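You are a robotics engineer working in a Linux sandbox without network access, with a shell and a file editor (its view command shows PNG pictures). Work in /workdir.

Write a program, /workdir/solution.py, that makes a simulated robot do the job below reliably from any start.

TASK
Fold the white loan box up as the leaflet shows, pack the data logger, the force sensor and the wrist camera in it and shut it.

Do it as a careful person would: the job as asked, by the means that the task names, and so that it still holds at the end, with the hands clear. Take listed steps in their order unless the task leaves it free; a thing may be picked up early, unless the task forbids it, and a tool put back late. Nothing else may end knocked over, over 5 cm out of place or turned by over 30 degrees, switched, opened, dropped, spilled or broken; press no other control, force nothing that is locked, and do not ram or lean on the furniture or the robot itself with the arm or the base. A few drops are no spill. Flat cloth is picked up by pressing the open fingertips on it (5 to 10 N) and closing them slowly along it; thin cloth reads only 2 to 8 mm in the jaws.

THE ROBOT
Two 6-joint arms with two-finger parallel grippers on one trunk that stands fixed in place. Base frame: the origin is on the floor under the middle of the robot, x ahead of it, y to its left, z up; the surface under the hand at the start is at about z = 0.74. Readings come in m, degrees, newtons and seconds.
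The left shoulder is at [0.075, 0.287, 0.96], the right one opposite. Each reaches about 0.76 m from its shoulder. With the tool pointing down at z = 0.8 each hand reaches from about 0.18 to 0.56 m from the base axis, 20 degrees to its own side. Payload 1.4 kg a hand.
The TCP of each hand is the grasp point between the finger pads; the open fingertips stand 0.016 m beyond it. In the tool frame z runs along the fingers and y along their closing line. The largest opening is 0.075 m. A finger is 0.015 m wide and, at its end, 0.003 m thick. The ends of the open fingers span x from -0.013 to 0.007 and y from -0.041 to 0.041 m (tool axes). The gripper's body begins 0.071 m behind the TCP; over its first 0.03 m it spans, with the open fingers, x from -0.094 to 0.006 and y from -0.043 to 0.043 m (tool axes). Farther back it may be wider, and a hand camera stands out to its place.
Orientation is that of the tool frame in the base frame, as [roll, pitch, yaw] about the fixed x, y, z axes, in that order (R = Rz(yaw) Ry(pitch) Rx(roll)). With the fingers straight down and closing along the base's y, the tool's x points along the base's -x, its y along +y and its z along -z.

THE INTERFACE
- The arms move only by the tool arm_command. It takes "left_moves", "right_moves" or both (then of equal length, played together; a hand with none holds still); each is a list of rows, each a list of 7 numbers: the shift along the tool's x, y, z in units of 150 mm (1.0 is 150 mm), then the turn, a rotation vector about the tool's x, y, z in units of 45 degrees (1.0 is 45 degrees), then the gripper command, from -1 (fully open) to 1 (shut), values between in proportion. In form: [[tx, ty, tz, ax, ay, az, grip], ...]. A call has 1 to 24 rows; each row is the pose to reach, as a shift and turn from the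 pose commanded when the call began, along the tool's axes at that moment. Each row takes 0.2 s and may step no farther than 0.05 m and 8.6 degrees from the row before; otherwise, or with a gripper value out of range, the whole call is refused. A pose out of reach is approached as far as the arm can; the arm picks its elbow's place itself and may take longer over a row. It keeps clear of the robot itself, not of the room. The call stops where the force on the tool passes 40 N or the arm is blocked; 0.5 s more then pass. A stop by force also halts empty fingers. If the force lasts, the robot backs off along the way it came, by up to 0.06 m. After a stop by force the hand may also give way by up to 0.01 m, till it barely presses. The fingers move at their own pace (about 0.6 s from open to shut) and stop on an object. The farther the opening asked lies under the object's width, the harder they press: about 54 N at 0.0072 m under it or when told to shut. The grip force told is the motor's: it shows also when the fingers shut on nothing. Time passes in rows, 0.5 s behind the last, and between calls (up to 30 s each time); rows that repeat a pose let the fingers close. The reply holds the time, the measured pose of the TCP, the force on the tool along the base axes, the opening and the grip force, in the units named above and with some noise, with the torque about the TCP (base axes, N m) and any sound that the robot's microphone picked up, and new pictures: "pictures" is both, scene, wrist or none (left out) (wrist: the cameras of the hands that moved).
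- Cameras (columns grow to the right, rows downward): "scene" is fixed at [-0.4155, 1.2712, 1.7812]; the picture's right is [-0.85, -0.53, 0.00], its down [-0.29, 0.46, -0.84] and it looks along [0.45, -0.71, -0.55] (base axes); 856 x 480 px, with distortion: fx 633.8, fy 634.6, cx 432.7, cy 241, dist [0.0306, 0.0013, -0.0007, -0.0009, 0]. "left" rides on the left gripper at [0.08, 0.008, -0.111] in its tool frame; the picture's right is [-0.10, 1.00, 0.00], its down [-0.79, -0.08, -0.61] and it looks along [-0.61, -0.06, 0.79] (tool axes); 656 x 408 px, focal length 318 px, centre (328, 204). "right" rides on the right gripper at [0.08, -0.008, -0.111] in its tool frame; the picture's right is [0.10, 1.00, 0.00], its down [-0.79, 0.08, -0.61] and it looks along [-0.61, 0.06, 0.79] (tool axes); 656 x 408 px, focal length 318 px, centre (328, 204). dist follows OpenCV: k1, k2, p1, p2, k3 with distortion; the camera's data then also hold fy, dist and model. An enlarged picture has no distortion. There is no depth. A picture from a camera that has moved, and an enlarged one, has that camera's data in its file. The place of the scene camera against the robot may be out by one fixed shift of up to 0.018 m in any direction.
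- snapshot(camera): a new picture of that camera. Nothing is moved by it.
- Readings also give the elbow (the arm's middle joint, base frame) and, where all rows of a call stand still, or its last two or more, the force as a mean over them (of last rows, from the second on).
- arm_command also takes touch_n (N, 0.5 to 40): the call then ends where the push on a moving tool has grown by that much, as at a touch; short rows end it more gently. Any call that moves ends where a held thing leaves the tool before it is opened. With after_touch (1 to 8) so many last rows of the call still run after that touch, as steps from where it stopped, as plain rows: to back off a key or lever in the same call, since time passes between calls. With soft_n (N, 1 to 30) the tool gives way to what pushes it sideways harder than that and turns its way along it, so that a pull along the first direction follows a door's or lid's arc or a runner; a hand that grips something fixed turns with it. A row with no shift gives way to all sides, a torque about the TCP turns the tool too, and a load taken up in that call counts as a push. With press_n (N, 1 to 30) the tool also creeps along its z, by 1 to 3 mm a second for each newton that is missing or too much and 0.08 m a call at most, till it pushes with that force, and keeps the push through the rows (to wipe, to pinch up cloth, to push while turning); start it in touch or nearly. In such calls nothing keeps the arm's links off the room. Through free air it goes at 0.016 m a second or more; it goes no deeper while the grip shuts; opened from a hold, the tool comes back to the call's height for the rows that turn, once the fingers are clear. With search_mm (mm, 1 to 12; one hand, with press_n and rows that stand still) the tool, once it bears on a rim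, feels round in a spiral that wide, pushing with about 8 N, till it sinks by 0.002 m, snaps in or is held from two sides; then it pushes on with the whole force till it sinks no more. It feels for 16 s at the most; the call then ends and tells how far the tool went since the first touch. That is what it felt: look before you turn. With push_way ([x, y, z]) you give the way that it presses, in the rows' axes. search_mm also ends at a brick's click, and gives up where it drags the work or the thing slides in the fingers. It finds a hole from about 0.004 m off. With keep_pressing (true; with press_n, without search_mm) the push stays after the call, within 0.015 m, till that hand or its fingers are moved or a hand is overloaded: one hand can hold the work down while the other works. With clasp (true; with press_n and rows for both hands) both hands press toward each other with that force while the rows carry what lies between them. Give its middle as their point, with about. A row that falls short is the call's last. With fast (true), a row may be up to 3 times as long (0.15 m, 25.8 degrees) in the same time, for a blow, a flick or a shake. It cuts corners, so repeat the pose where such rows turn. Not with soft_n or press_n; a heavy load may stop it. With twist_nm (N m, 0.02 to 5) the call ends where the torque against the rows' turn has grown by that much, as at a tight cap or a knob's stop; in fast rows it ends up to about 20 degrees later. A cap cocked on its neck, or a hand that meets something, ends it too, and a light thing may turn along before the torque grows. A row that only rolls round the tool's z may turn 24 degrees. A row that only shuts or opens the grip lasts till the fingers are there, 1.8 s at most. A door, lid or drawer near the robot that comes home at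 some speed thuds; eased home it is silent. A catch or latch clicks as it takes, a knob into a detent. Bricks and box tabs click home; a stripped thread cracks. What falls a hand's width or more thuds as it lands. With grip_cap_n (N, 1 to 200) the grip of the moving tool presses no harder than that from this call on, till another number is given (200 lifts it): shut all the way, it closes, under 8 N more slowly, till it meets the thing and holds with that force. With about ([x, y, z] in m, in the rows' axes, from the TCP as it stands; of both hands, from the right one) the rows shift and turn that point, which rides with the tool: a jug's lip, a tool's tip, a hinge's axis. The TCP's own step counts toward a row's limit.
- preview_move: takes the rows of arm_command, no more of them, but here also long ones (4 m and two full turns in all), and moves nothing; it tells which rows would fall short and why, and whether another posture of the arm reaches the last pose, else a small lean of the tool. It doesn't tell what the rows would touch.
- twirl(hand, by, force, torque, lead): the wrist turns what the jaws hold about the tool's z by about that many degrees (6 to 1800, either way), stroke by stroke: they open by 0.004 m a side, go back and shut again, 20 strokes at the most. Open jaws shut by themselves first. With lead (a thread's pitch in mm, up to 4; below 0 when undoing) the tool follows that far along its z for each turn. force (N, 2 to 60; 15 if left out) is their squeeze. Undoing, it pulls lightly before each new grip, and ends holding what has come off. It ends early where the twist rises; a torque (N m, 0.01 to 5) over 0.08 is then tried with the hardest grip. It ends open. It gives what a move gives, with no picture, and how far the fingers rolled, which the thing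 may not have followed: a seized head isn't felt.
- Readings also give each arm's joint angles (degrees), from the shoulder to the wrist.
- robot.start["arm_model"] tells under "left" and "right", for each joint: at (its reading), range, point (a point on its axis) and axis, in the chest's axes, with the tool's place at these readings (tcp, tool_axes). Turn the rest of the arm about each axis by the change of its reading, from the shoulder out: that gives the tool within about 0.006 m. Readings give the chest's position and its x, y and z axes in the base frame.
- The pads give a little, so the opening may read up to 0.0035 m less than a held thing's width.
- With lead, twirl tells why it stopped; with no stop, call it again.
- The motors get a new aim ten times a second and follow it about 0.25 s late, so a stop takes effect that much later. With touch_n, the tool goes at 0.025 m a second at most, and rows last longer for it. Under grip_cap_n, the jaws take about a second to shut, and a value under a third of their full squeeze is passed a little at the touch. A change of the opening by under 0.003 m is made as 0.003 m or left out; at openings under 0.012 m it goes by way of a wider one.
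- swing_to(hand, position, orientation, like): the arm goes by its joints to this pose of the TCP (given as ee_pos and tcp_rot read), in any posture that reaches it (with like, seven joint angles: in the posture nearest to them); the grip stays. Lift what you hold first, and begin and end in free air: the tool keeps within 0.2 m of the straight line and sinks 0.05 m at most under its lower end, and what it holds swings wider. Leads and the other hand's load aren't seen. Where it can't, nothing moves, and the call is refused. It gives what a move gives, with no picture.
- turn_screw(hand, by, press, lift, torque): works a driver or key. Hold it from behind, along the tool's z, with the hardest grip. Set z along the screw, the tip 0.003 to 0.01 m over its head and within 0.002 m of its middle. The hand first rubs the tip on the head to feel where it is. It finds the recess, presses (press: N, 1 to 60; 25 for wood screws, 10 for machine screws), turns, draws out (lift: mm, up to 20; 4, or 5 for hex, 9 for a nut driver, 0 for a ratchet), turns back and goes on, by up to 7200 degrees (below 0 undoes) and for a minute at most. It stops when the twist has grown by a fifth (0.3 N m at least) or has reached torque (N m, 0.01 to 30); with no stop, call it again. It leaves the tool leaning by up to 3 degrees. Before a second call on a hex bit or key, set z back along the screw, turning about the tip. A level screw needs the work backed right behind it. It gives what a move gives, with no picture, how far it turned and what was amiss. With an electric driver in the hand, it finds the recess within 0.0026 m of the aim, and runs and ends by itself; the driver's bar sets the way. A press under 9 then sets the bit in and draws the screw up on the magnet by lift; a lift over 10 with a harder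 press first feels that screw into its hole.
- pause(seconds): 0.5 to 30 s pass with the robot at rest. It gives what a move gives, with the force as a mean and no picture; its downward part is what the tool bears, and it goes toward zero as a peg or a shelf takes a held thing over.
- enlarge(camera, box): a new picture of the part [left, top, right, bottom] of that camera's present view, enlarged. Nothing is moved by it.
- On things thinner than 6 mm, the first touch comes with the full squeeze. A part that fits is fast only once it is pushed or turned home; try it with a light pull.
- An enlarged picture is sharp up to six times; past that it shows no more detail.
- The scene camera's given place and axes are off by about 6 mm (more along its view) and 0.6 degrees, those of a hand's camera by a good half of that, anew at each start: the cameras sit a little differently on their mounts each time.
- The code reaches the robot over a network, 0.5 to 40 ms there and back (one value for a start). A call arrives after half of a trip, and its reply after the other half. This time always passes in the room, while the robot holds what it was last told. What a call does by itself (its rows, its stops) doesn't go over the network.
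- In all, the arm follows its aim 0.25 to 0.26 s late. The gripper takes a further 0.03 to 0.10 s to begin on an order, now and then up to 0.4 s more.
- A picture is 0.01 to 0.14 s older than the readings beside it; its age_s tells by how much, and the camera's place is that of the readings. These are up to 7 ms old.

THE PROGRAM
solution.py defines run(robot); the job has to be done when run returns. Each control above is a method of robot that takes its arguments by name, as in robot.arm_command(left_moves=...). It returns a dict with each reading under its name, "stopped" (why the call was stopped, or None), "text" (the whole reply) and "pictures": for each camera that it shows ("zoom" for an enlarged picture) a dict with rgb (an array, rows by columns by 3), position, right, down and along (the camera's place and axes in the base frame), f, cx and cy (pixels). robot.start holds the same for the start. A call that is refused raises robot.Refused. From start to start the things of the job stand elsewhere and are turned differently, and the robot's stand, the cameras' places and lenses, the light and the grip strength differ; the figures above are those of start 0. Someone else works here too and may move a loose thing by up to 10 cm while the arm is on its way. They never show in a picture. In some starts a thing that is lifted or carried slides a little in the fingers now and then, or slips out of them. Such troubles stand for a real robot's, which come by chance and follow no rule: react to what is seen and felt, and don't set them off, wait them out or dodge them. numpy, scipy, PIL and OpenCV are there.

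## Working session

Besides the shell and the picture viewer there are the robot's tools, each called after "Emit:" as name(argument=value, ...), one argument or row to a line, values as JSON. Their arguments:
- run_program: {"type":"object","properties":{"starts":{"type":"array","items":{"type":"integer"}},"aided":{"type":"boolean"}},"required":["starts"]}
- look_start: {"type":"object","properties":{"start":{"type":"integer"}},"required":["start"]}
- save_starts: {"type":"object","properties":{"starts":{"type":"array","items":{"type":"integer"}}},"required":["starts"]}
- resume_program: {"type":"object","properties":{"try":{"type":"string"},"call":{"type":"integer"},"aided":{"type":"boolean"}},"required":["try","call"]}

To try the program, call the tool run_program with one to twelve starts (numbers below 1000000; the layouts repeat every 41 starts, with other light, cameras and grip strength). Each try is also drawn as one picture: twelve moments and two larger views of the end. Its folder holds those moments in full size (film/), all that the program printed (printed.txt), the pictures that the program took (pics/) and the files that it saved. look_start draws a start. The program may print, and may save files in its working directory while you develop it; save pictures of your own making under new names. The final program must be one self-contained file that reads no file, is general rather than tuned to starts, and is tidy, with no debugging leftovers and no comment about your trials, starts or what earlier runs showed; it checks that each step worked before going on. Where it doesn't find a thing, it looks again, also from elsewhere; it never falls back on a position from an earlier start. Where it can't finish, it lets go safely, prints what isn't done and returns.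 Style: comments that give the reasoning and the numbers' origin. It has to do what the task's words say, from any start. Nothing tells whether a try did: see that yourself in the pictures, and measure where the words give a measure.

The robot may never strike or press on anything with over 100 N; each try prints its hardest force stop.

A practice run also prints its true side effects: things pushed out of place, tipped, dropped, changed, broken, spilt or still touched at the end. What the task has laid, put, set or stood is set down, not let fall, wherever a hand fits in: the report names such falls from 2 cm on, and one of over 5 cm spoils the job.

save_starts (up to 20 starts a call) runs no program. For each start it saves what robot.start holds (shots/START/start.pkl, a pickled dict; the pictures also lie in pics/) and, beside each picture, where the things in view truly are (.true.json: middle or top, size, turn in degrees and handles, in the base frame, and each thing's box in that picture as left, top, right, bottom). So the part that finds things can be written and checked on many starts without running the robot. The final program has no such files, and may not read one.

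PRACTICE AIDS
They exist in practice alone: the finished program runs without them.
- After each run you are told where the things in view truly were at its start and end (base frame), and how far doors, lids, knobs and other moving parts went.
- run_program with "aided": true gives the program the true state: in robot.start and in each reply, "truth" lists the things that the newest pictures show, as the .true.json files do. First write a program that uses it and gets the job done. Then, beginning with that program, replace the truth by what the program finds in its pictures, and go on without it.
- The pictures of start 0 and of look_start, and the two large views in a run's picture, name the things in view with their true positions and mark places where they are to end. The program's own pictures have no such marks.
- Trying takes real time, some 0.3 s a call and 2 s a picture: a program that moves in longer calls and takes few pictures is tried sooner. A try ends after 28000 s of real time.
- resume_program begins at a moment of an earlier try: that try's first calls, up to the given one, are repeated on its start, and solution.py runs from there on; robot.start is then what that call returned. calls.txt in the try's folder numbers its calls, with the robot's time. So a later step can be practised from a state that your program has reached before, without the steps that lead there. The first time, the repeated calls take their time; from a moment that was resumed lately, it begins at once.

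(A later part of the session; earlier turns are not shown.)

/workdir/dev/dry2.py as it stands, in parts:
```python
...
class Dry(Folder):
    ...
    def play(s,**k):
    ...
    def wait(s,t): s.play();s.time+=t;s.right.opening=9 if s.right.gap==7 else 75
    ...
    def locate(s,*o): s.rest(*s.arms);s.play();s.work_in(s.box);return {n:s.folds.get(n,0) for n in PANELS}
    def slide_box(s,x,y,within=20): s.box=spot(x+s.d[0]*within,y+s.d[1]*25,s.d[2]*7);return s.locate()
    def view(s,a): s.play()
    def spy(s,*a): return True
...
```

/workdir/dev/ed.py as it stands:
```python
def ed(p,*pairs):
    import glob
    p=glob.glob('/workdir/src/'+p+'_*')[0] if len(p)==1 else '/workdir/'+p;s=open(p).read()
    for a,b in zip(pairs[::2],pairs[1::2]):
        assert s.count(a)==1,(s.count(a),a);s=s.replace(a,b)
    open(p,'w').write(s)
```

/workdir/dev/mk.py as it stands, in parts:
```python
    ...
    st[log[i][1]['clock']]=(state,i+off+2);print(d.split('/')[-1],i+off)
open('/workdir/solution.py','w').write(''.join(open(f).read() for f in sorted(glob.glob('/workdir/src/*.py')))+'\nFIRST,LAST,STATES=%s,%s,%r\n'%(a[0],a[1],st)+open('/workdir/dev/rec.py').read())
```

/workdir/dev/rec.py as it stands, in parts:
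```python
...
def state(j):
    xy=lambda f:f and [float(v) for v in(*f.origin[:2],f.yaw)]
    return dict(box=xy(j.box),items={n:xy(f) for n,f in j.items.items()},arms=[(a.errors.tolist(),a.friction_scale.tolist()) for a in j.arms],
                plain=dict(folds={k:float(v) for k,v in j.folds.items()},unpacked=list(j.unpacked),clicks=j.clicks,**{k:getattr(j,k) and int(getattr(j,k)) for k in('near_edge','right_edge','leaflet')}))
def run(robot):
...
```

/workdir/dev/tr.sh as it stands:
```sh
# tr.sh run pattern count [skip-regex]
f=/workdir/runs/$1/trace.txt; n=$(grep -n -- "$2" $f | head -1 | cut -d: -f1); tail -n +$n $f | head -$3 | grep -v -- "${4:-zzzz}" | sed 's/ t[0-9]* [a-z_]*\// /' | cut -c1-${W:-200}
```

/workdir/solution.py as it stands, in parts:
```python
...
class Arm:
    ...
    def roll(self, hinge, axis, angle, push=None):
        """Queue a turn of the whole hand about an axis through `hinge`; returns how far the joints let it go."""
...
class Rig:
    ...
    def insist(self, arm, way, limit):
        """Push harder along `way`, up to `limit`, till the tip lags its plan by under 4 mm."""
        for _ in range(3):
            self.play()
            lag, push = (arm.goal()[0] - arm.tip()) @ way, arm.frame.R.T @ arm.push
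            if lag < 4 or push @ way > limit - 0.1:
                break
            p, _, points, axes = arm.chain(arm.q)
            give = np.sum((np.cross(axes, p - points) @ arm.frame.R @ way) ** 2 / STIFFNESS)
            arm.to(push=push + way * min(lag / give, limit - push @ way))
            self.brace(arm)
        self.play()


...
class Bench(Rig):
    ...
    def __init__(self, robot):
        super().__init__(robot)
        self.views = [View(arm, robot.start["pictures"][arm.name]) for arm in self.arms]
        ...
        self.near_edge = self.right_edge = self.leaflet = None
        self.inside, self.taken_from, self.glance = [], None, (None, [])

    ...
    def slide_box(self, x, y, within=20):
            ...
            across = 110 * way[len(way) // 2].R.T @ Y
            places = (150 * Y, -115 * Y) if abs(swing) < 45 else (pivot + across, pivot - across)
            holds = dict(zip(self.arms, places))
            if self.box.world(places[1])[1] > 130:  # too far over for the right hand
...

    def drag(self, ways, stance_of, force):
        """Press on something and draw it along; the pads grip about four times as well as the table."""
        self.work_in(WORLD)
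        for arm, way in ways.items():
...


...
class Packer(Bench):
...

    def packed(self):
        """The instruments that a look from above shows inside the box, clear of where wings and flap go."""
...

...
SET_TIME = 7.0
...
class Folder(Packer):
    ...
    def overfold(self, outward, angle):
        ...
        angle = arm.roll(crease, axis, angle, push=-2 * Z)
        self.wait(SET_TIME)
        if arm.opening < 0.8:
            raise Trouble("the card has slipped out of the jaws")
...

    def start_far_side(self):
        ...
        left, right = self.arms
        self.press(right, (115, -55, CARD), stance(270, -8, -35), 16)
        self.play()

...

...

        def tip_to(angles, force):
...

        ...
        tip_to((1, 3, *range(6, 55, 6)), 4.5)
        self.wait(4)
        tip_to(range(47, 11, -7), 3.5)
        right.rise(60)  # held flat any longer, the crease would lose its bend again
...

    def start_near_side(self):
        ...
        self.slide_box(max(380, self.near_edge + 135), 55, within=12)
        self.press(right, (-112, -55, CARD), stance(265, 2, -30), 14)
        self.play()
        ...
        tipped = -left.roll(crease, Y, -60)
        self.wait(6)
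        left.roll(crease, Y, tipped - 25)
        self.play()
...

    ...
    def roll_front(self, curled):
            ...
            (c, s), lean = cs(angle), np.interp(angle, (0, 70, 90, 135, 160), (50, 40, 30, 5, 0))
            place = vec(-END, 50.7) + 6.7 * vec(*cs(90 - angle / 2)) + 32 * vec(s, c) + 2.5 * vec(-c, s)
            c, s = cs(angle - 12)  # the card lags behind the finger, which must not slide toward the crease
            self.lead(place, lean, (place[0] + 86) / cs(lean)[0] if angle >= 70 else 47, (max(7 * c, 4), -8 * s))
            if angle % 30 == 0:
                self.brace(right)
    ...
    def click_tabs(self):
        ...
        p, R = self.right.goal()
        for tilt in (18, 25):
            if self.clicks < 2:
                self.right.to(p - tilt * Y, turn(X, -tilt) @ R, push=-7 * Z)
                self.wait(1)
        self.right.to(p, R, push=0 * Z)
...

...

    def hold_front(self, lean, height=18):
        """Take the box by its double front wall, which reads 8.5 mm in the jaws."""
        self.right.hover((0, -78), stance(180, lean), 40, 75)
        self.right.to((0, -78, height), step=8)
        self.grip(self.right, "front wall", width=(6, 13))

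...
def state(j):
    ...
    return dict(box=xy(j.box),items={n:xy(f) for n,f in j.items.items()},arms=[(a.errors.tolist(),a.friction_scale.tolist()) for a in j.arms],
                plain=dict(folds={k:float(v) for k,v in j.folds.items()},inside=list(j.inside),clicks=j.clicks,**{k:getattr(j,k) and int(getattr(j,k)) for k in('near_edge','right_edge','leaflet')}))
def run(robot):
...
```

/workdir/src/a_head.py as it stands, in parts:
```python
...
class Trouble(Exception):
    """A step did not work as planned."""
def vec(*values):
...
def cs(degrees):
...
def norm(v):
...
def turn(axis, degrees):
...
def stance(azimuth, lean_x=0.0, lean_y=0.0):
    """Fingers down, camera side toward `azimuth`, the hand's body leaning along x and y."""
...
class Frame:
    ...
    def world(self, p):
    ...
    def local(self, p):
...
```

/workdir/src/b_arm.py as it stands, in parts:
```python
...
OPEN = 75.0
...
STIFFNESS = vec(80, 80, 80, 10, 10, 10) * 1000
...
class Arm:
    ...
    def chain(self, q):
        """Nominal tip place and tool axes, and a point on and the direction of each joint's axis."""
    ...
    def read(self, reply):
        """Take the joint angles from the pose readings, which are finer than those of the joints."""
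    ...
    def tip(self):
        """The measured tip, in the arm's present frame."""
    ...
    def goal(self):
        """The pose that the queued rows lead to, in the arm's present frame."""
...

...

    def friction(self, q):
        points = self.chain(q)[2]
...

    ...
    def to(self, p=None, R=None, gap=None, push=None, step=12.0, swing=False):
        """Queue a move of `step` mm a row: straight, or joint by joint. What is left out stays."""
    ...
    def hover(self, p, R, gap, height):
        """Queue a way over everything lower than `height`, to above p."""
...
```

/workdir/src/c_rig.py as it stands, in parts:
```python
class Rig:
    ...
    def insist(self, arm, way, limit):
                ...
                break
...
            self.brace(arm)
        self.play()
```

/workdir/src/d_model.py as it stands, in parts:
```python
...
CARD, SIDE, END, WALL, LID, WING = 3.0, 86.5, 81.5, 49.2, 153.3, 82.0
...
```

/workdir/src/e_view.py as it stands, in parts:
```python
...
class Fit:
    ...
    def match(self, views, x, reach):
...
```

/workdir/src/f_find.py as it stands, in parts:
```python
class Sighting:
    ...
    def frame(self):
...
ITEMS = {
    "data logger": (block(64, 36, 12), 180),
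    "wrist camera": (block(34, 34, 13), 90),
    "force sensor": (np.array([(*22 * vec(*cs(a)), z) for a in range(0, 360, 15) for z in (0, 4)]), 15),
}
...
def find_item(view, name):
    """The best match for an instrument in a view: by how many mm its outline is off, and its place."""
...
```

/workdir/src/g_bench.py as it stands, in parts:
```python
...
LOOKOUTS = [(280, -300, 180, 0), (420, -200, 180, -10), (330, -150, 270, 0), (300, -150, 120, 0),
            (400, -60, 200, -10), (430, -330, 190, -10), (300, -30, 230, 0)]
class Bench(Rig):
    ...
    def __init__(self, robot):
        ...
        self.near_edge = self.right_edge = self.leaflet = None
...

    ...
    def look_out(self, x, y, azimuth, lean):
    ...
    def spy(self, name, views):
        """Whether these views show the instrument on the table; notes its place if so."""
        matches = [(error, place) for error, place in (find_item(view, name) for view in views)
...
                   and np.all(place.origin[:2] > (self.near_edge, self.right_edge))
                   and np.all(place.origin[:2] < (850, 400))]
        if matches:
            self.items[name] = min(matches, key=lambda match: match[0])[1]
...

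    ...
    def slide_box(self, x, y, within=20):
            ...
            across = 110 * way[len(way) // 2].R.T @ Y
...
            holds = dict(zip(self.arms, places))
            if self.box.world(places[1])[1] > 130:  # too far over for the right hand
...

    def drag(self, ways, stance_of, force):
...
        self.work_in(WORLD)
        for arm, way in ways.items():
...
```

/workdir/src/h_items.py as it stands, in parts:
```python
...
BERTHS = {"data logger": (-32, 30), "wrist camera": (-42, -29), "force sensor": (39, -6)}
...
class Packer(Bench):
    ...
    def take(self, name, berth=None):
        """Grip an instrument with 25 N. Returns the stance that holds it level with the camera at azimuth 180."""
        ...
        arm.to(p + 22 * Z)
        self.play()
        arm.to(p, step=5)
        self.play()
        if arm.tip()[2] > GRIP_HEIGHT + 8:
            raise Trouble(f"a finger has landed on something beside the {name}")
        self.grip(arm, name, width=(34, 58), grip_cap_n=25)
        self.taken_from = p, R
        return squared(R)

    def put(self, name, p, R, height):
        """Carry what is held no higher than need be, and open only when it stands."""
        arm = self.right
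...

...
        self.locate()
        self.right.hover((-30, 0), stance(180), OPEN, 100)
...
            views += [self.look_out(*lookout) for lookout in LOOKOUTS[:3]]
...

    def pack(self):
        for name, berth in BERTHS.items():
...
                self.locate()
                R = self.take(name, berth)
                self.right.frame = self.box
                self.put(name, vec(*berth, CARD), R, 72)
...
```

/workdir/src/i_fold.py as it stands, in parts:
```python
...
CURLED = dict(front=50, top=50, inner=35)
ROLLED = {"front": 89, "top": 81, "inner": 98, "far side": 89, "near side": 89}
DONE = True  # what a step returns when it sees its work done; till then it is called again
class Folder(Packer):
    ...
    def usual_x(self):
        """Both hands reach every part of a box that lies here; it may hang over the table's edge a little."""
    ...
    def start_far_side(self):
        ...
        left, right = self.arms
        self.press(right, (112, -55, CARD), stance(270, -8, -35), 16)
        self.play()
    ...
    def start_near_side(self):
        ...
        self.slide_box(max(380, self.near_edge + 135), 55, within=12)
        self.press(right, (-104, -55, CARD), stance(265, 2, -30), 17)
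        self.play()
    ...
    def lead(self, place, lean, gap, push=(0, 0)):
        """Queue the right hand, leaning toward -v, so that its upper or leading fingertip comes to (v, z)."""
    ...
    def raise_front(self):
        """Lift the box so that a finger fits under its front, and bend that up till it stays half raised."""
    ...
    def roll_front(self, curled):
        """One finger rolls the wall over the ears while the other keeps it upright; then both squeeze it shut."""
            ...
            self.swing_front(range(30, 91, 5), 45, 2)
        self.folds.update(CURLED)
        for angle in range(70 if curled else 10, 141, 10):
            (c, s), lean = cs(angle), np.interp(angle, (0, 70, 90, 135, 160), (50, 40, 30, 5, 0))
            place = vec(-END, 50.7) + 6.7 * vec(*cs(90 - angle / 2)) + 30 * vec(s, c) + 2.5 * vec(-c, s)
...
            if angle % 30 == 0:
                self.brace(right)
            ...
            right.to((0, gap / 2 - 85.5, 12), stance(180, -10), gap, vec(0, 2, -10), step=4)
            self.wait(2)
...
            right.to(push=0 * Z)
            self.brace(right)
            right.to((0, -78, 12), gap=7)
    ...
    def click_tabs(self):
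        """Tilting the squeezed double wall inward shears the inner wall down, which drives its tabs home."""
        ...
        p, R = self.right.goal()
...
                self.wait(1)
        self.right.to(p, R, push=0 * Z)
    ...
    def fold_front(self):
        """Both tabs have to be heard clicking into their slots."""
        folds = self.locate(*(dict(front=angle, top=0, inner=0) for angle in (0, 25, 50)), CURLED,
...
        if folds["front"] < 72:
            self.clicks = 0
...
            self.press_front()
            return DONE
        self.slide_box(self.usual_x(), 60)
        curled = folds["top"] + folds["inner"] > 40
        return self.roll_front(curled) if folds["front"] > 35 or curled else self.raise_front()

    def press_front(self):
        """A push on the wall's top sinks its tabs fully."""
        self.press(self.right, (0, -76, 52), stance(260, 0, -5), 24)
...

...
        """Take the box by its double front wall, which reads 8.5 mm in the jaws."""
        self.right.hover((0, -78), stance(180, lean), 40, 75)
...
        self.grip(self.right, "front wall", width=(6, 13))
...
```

```bash
cd /workdir; python3 - <<'E'
exec(open('/workdir/dev/ed.py').read())
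ed('g','''        matches = [(error, place) for error, place in (find_item(view, name) for view in views)
                   if error < 4 and np.all(place.origin[:2] > (self.near_edge, self.right_edge))
                   and np.all(place.origin[:2] < (850, 400))]
''','''        matches = [(error, place) for error, place in (find_item(view, name) for view in views)
                   # The farther from where it last was, the better it has to match.
                   if place and error + norm(place.origin - self.items.get(name, place).origin) / 300 < 4
                   and np.all(place.origin[:2] > (self.near_edge, self.right_edge))
                   and np.all(place.origin[:2] < (850, 400))]
''','''            places = (150 * Y, -115 * Y) if abs(swing) < 45 else (pivot + across, pivot - across)
''','''            places = 150 * Y, (-50 if self.folds.get("front") else -115) * Y
            if abs(swing) == 45:
                places = pivot + across, pivot - across
''','''        """Press on something and draw it along; the pads grip about four times as well as the table."""
''','''        """Press on something and draw it along; the pads grip at least twice as well as the table."""
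''','''        self.play()
        for arm in ways:  # the soft arms lag behind: make that up, then leave straight upward
            arm.to(arm.goal()[0] + 0.7 * (arm.goal()[0] - arm.tip()) * (1, 1, 0), step=5)
        self.play()
''','''        self.play()
        ends = {arm: arm.goal()[0] for arm in ways}
        for _ in range(6):  # the soft arms lag behind by up to 40 mm: aim further till they have arrived
            lags = {arm: (end - arm.tip()) * (1, 1, 0) for arm, end in ends.items()}
            if max(map(norm, lags.values())) < 4:
                break
            for arm, lag in lags.items():
                push = (arm.push + lag / arm.give(lag)) * (1, 1, 0)
                arm.to(push=push * min(1, force / norm(push)) - force * Z)
            self.play()
''')
ed('b','''    def friction(self, q):''','''    def give(self, way):
        """By how many mm the tip yields to each newton along a direction."""
        p, _, points, axes = self.chain(self.q)
        return np.sum((np.cross(axes, p - points) @ self.frame.R @ way) ** 2 / STIFFNESS) / norm(way) ** 2

    def friction(self, q):''')
ed('c','''            p, _, points, axes = arm.chain(arm.q)
            give = np.sum((np.cross(axes, p - points) @ arm.frame.R @ way) ** 2 / STIFFNESS)
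            arm.to(push=push + way * min(lag / give, limit - push @ way))
''','''            arm.to(push=push + way * min(lag / arm.give(way), limit - push @ way))
''')
ed('i','(115, -55, CARD), stance(270, -8, -35), 16','(112, -55, CARD), stance(270, -8, -35), 16',
'(-112, -55, CARD), stance(265, 2, -30), 14','(-104, -55, CARD), stance(265, 2, -30), 17',
'''            place = vec(-END, 50.7) + 6.7 * vec(*cs(90 - angle / 2)) + 32 * vec(s, c) + 2.5 * vec(-c, s)
            c, s = cs(angle - 12)  # the card lags behind the finger, which must not slide toward the crease
            self.lead(place, lean, (place[0] + 86) / cs(lean)[0] if angle >= 70 else 47, (max(7 * c, 4), -8 * s))
''','''            place = vec(-END, 50.7) + 6.7 * vec(*cs(90 - angle / 2)) + 30 * vec(s, c) + 2.5 * vec(-c, s)
            self.lead(place, lean, (place[0] + 89) / cs(lean)[0] if angle >= 70 else 48, (max(7 * c, 4), -8 * s))
''','''            self.wait(2)
            right.to(push=0 * Z)
''','''            self.wait(2)
            if right.tip()[2] > 38:
                raise Trouble("a finger has landed on top of the wall")
            right.to(push=0 * Z)
''','''        self.folds.update(CURLED)
        self.clicks = 0
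''','''        self.folds.update(CURLED)
''','''        for tilt in (18, 25):
            if self.clicks < 2:
                self.right.to(p - tilt * Y, turn(X, -tilt) @ R, push=-7 * Z)
''','''        for tilt in (19, 25, 31):
            if self.clicks < 2:  # the push keeps the box from tipping over with the hand
                self.right.to(p - tilt * Y, turn(X, -tilt) @ R, push=-0.45 * tilt * Z)
''','''        folds = self.locate(*(dict(front=angle, top=0, inner=0) for angle in (0, 25, 50)), CURLED,
                            dict(CURLED, front=20))
        if folds["front"] < 72:
            self.slide_box(self.usual_x(), 60)
            curled = folds["top"] + folds["inner"] > 40
            return self.roll_front(curled) if folds["front"] > 35 or curled else self.raise_front()
        self.folds.update(ROLLED)
        if self.clicks < 2:
            self.hold_front(-10, 12)
            return self.click_tabs()
        self.press_front()
        return DONE
''','''        folds = self.locate(*(dict(front=angle, top=0, inner=0) for angle in (0, 25, 50)), CURLED,
                            dict(CURLED, inner=10), dict(CURLED, front=20))
        if folds["front"] < 72:
            self.clicks = 0
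        elif self.clicks >= 2:
            self.press_front()
            return DONE
        self.slide_box(self.usual_x(), 60)
        curled = folds["top"] + folds["inner"] > 40
        return self.roll_front(curled) if folds["front"] > 35 or curled else self.raise_front()
''','''    def hold_front(self, lean, height=18):''','''    def hold_front(self, lean):''','self.right.to((0, -78, height), step=8)','self.right.to((0, -78, 18), step=8)')
s=open('/workdir/src/h_items.py').read();i=s.index('    def packed(self)')
s=s[:i]+'''    def astray(self):
        """The instruments that a look shows outside the box, or where its wings and flap have to go."""
        self.locate()
        self.right.hover((-30, 0), stance(180), OPEN, 100)
        views = [self.view(self.right)]
        if not all([self.spy(name, views) for name in ITEMS]):  # it may be in the walls' shade, or on the table
            views += [self.look_out(*lookout) for lookout in LOOKOUTS[:3]]
        return [name for name in ITEMS if self.spy(name, views) and np.any(
            np.abs(self.box.local(self.items[name].world(ITEMS[name][0]))[:, :2] - (0, 6)) > (75, 68))]

    def pack(self):
        for name, berth in BERTHS.items():
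            if name in self.unpacked:
                self.locate()
                R = self.take(name, berth)
                self.right.frame = self.box
                self.put(name, vec(*berth, CARD), R, 72)
                self.unpacked.remove(name)
        self.unpacked = self.astray()
        if self.unpacked:
            raise Trouble(f"these are not in their places: {self.unpacked}")
'''
open('/workdir/src/h_items.py','w').write(s)
ed('g','self.inside, self.taken_from, self.glance = [], None, (None, [])','self.unpacked, self.taken_from, self.glance = list(ITEMS), None, (None, [])')
ed('dev/rec.py','inside=list(j.inside)','unpacked=list(j.unpacked)')
E
cat dev/dry2.py | head -70; W=150 dev/tr.sh 066_start4 'side/start_far_side' 16 'view\|drag\|look_at\|fit'
```

```text
# kinematic dry run of the integrated steps; args: near_edge,leaflet,dx,dy,dyaw ...
exec(open('/workdir/dev/lib.py').read())
import traceback,functools
from scipy.spatial.distance import cdist
@functools.lru_cache(None)
def cloud(g):
    P=[]
    for z,x0,t in((0,-5.5,2),(-15,-19,5),(-30,-33,8),(-51,-52,16),(-68,-94,24),(-74,-94,42),(-104,-94,42)):
        y=max(t,min(t,25)+g/2);P+=[(x,yy,z) for x in np.linspace(x0,6,4) for yy in np.linspace(-y,y,4)]
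    P+=[(-44+28.5*np.cos(a),28.5*np.sin(a),z) for a in np.arange(8)*np.pi/4 for z in(-125,-170,-212)]
    P+=[(88+a,b,-138+c) for a in(-14,14) for b in(-20,20) for c in(-14,14)]+[(x,0,-130) for x in(0,25,50)]
    return np.array(P)
ball=np.array([(x,y,z) for x in(-1,0,1) for y in(-1,0,1) for z in(-1,0,1) if abs(x)+abs(y)+abs(z) in(1,3)],float);ball*=35/np.linalg.norm(ball,axis=1)[:,None]
def body(a,q,g):
    p,R,P,_=a.chain(q);return np.vstack([cloud(round(g))@R.T+p]+[x+ball for x in [P[4],*np.linspace(P[3],P[2],5)]])
class Dry(Folder):
    def __init__(s,xe,leaf,dx,dy,dw):
        s.left,s.right=s.arms=arms();s.folds={};s.items={};s.inside=[];s.near_edge,s.leaflet,s.right_edge=xe,leaf,-400;s.d=dx,dy,dw;s.box=spot(380,70);s.seen={};s.time=0
        s.home()
    def home(s):
        for a in s.arms:a.restart(a.solve(vec(310,50+250*a.side,180),stance(180-45*a.side))[0]);a.measured=a.q;a.opening=75
    clicks=property(lambda s:2,lambda s,v:0)
    def play(s,**k):
        best=np.full(6,1e9);n=max(len(a.rows) for a in s.arms);s.time+=n*.2+.5*(n>0)
        for i in range(n):
            rows=[a.rows[min(i,len(a.rows)-1)] if a.rows else (a.aim,a.gap,a.q) for a in s.arms]
            A=[body(a,r[0],r[1]) for a,r in zip(s.arms,rows)];Q=[body(a,r[2],r[1]) for a,r in zip(s.arms,rows)];c=np.vstack(A+Q);q=np.vstack(Q);q=q[q[:,2]<275]
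            best=np.minimum(best,[np.hypot(np.maximum(c[:,0]-150,0),np.maximum(c[:,2]-153,0)).min(),cdist(*A).min(),cdist(*Q).min(),min(np.degrees(np.minimum(q-RANGE[0],RANGE[1]-q)).min() for r in rows for q in(r[0],r[2])),(s.leaflet+.36*q[:,2]-q[:,0])[q[:,1]>-40].min(initial=99),min(x[32:,2].min() for x in Q)])
        where=tuple('%s:%d'%(f.name,f.lineno) for f in traceback.extract_stack() if '/src/' in f.filename)
        bad=best<[10,16,16,1,-3,5]
        if bad.any() and where not in s.seen:s.seen[where]=1;print('  CLOSE',*['%s %.0f'%(n,v) for n,v,b in zip('shelf aims hands joint leaflet table'.split(),best,bad) if b],*where)
        for a in s.arms:a.rows=[];a.sent=a.aim;a.measured=a.q
    def wait(s,t): s.play();s.time+=t;s.right.opening=9 if s.right.gap==7 else 75
    def grip(s,arm,what,p=None,**k): s.play();arm.to(p,gap=0);s.play();arm.accept()
    def locate(s,*o): s.rest(*s.arms);s.play();s.work_in(s.box);return {n:s.folds.get(n,0) for n in PANELS}
    def slide_box(s,x,y,within=20): s.box=spot(x+s.d[0]*within,y+s.d[1]*25,s.d[2]*7);return s.locate()
    def view(s,a): s.play()
    def spy(s,*a): return True
for arg in sys.argv[1:]:
    print(arg);j=Dry(*eval(arg));j.items={n:spot(j.near_edge+55+95*i if j.near_edge>240 else 290+95*i,-320) for i,n in enumerate(ITEMS)}
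    for what,step in steps(j)[4:]:
        try: step() or step() or step();j.play()
        except Trouble as e: print('  TROUBLE',what,e,*['%s:%d'%(f.name,f.lineno) for f in traceback.extract_tb(e.__traceback__)[1:-1]]);j.home()
print('time',j.time)
143 start_far_side r[108 -59 -1] e[-7 -4 -3] F[0 -2 21] o0.0 |[8 4 2] 1/0
144 start_far_side l[-112 47 13] e[-6 5 -1] F[1 0 1] o75.0 |[8 4 2] 1/0
145 start_far_side l[-108 44 2] e[-2 2 0] F[-1 1 5] o75.0 |[8 4 2] 1/0
146 bear l[-109 44 1] e[-1 0 0] F[1 -1 4] o74.9 |[8 4 2] 1/0
147 bear l[-106 45 2] e[3 1 1] F[-3 1 3] o75.0 |[8 4 2] 1/0
148 bear l[-105 45 2] e[1 0 0] F[-4 1 3] o75.0 |[8 4 2] 1/0
149 bear l[-95 43 5] e[10 -2 2] F[-3 0 -1] o75.0 |[8 4 2] 1/0
150 bear l[-98 44 3] e[-3 1 -2] F[0 -1 8] o74.9 |[8 4 2] 1/0
151 bear l[-97 44 3] e[2 0 1] F[-3 0 5] o75.0 |[8 4 2] 1/0
152 start_far_side l[-9 46 164] e[-2 4 -4] F[-7 1 0] o75.0 |[42 6 71] 0/49 bw=11 fw=3 ls=6 rfe=2 rs=48
153 start_far_side |[42 6 70] 0/49
154 start_far_side l[-66 36 49] e[26 -6 5] F[2 -2 -1] o75.0 r[121 -54 64] e[6 1 4] F[0 1 -1] o0.0 |[13 12 2] -3/0 bw=0 fw=1 ls=1 rs=11
```

```bash
cd /workdir; python3 - <<'E'
exec(open('/workdir/dev/ed.py').read())
ed('i','''        self.wait(4)
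        tip_to(range(47''','''        self.wait(SET_TIME)
        tip_to(range(47''','''        self.wait(6)
        left.roll(crease, Y, tipped''','''        self.wait(SET_TIME)
        left.roll(crease, Y, tipped''')
ed('dev/dry2.py','s.inside=[]','s.unpacked=list(ITEMS)')
E
timeout 300 python3 dev/dry2.py 330,695,0,0,0 150,500,0,0,0 200,600,1,0,0; python3 dev/mk.py; python3 -m pyflakes solution.py 2>/dev/null | head -5
```

```text
330,695,0,0,0
150,500,0,0,0
200,600,1,0,0
  CLOSE joint 1 fold_side:143 start_near_side:94
time 581.0000000000001
```

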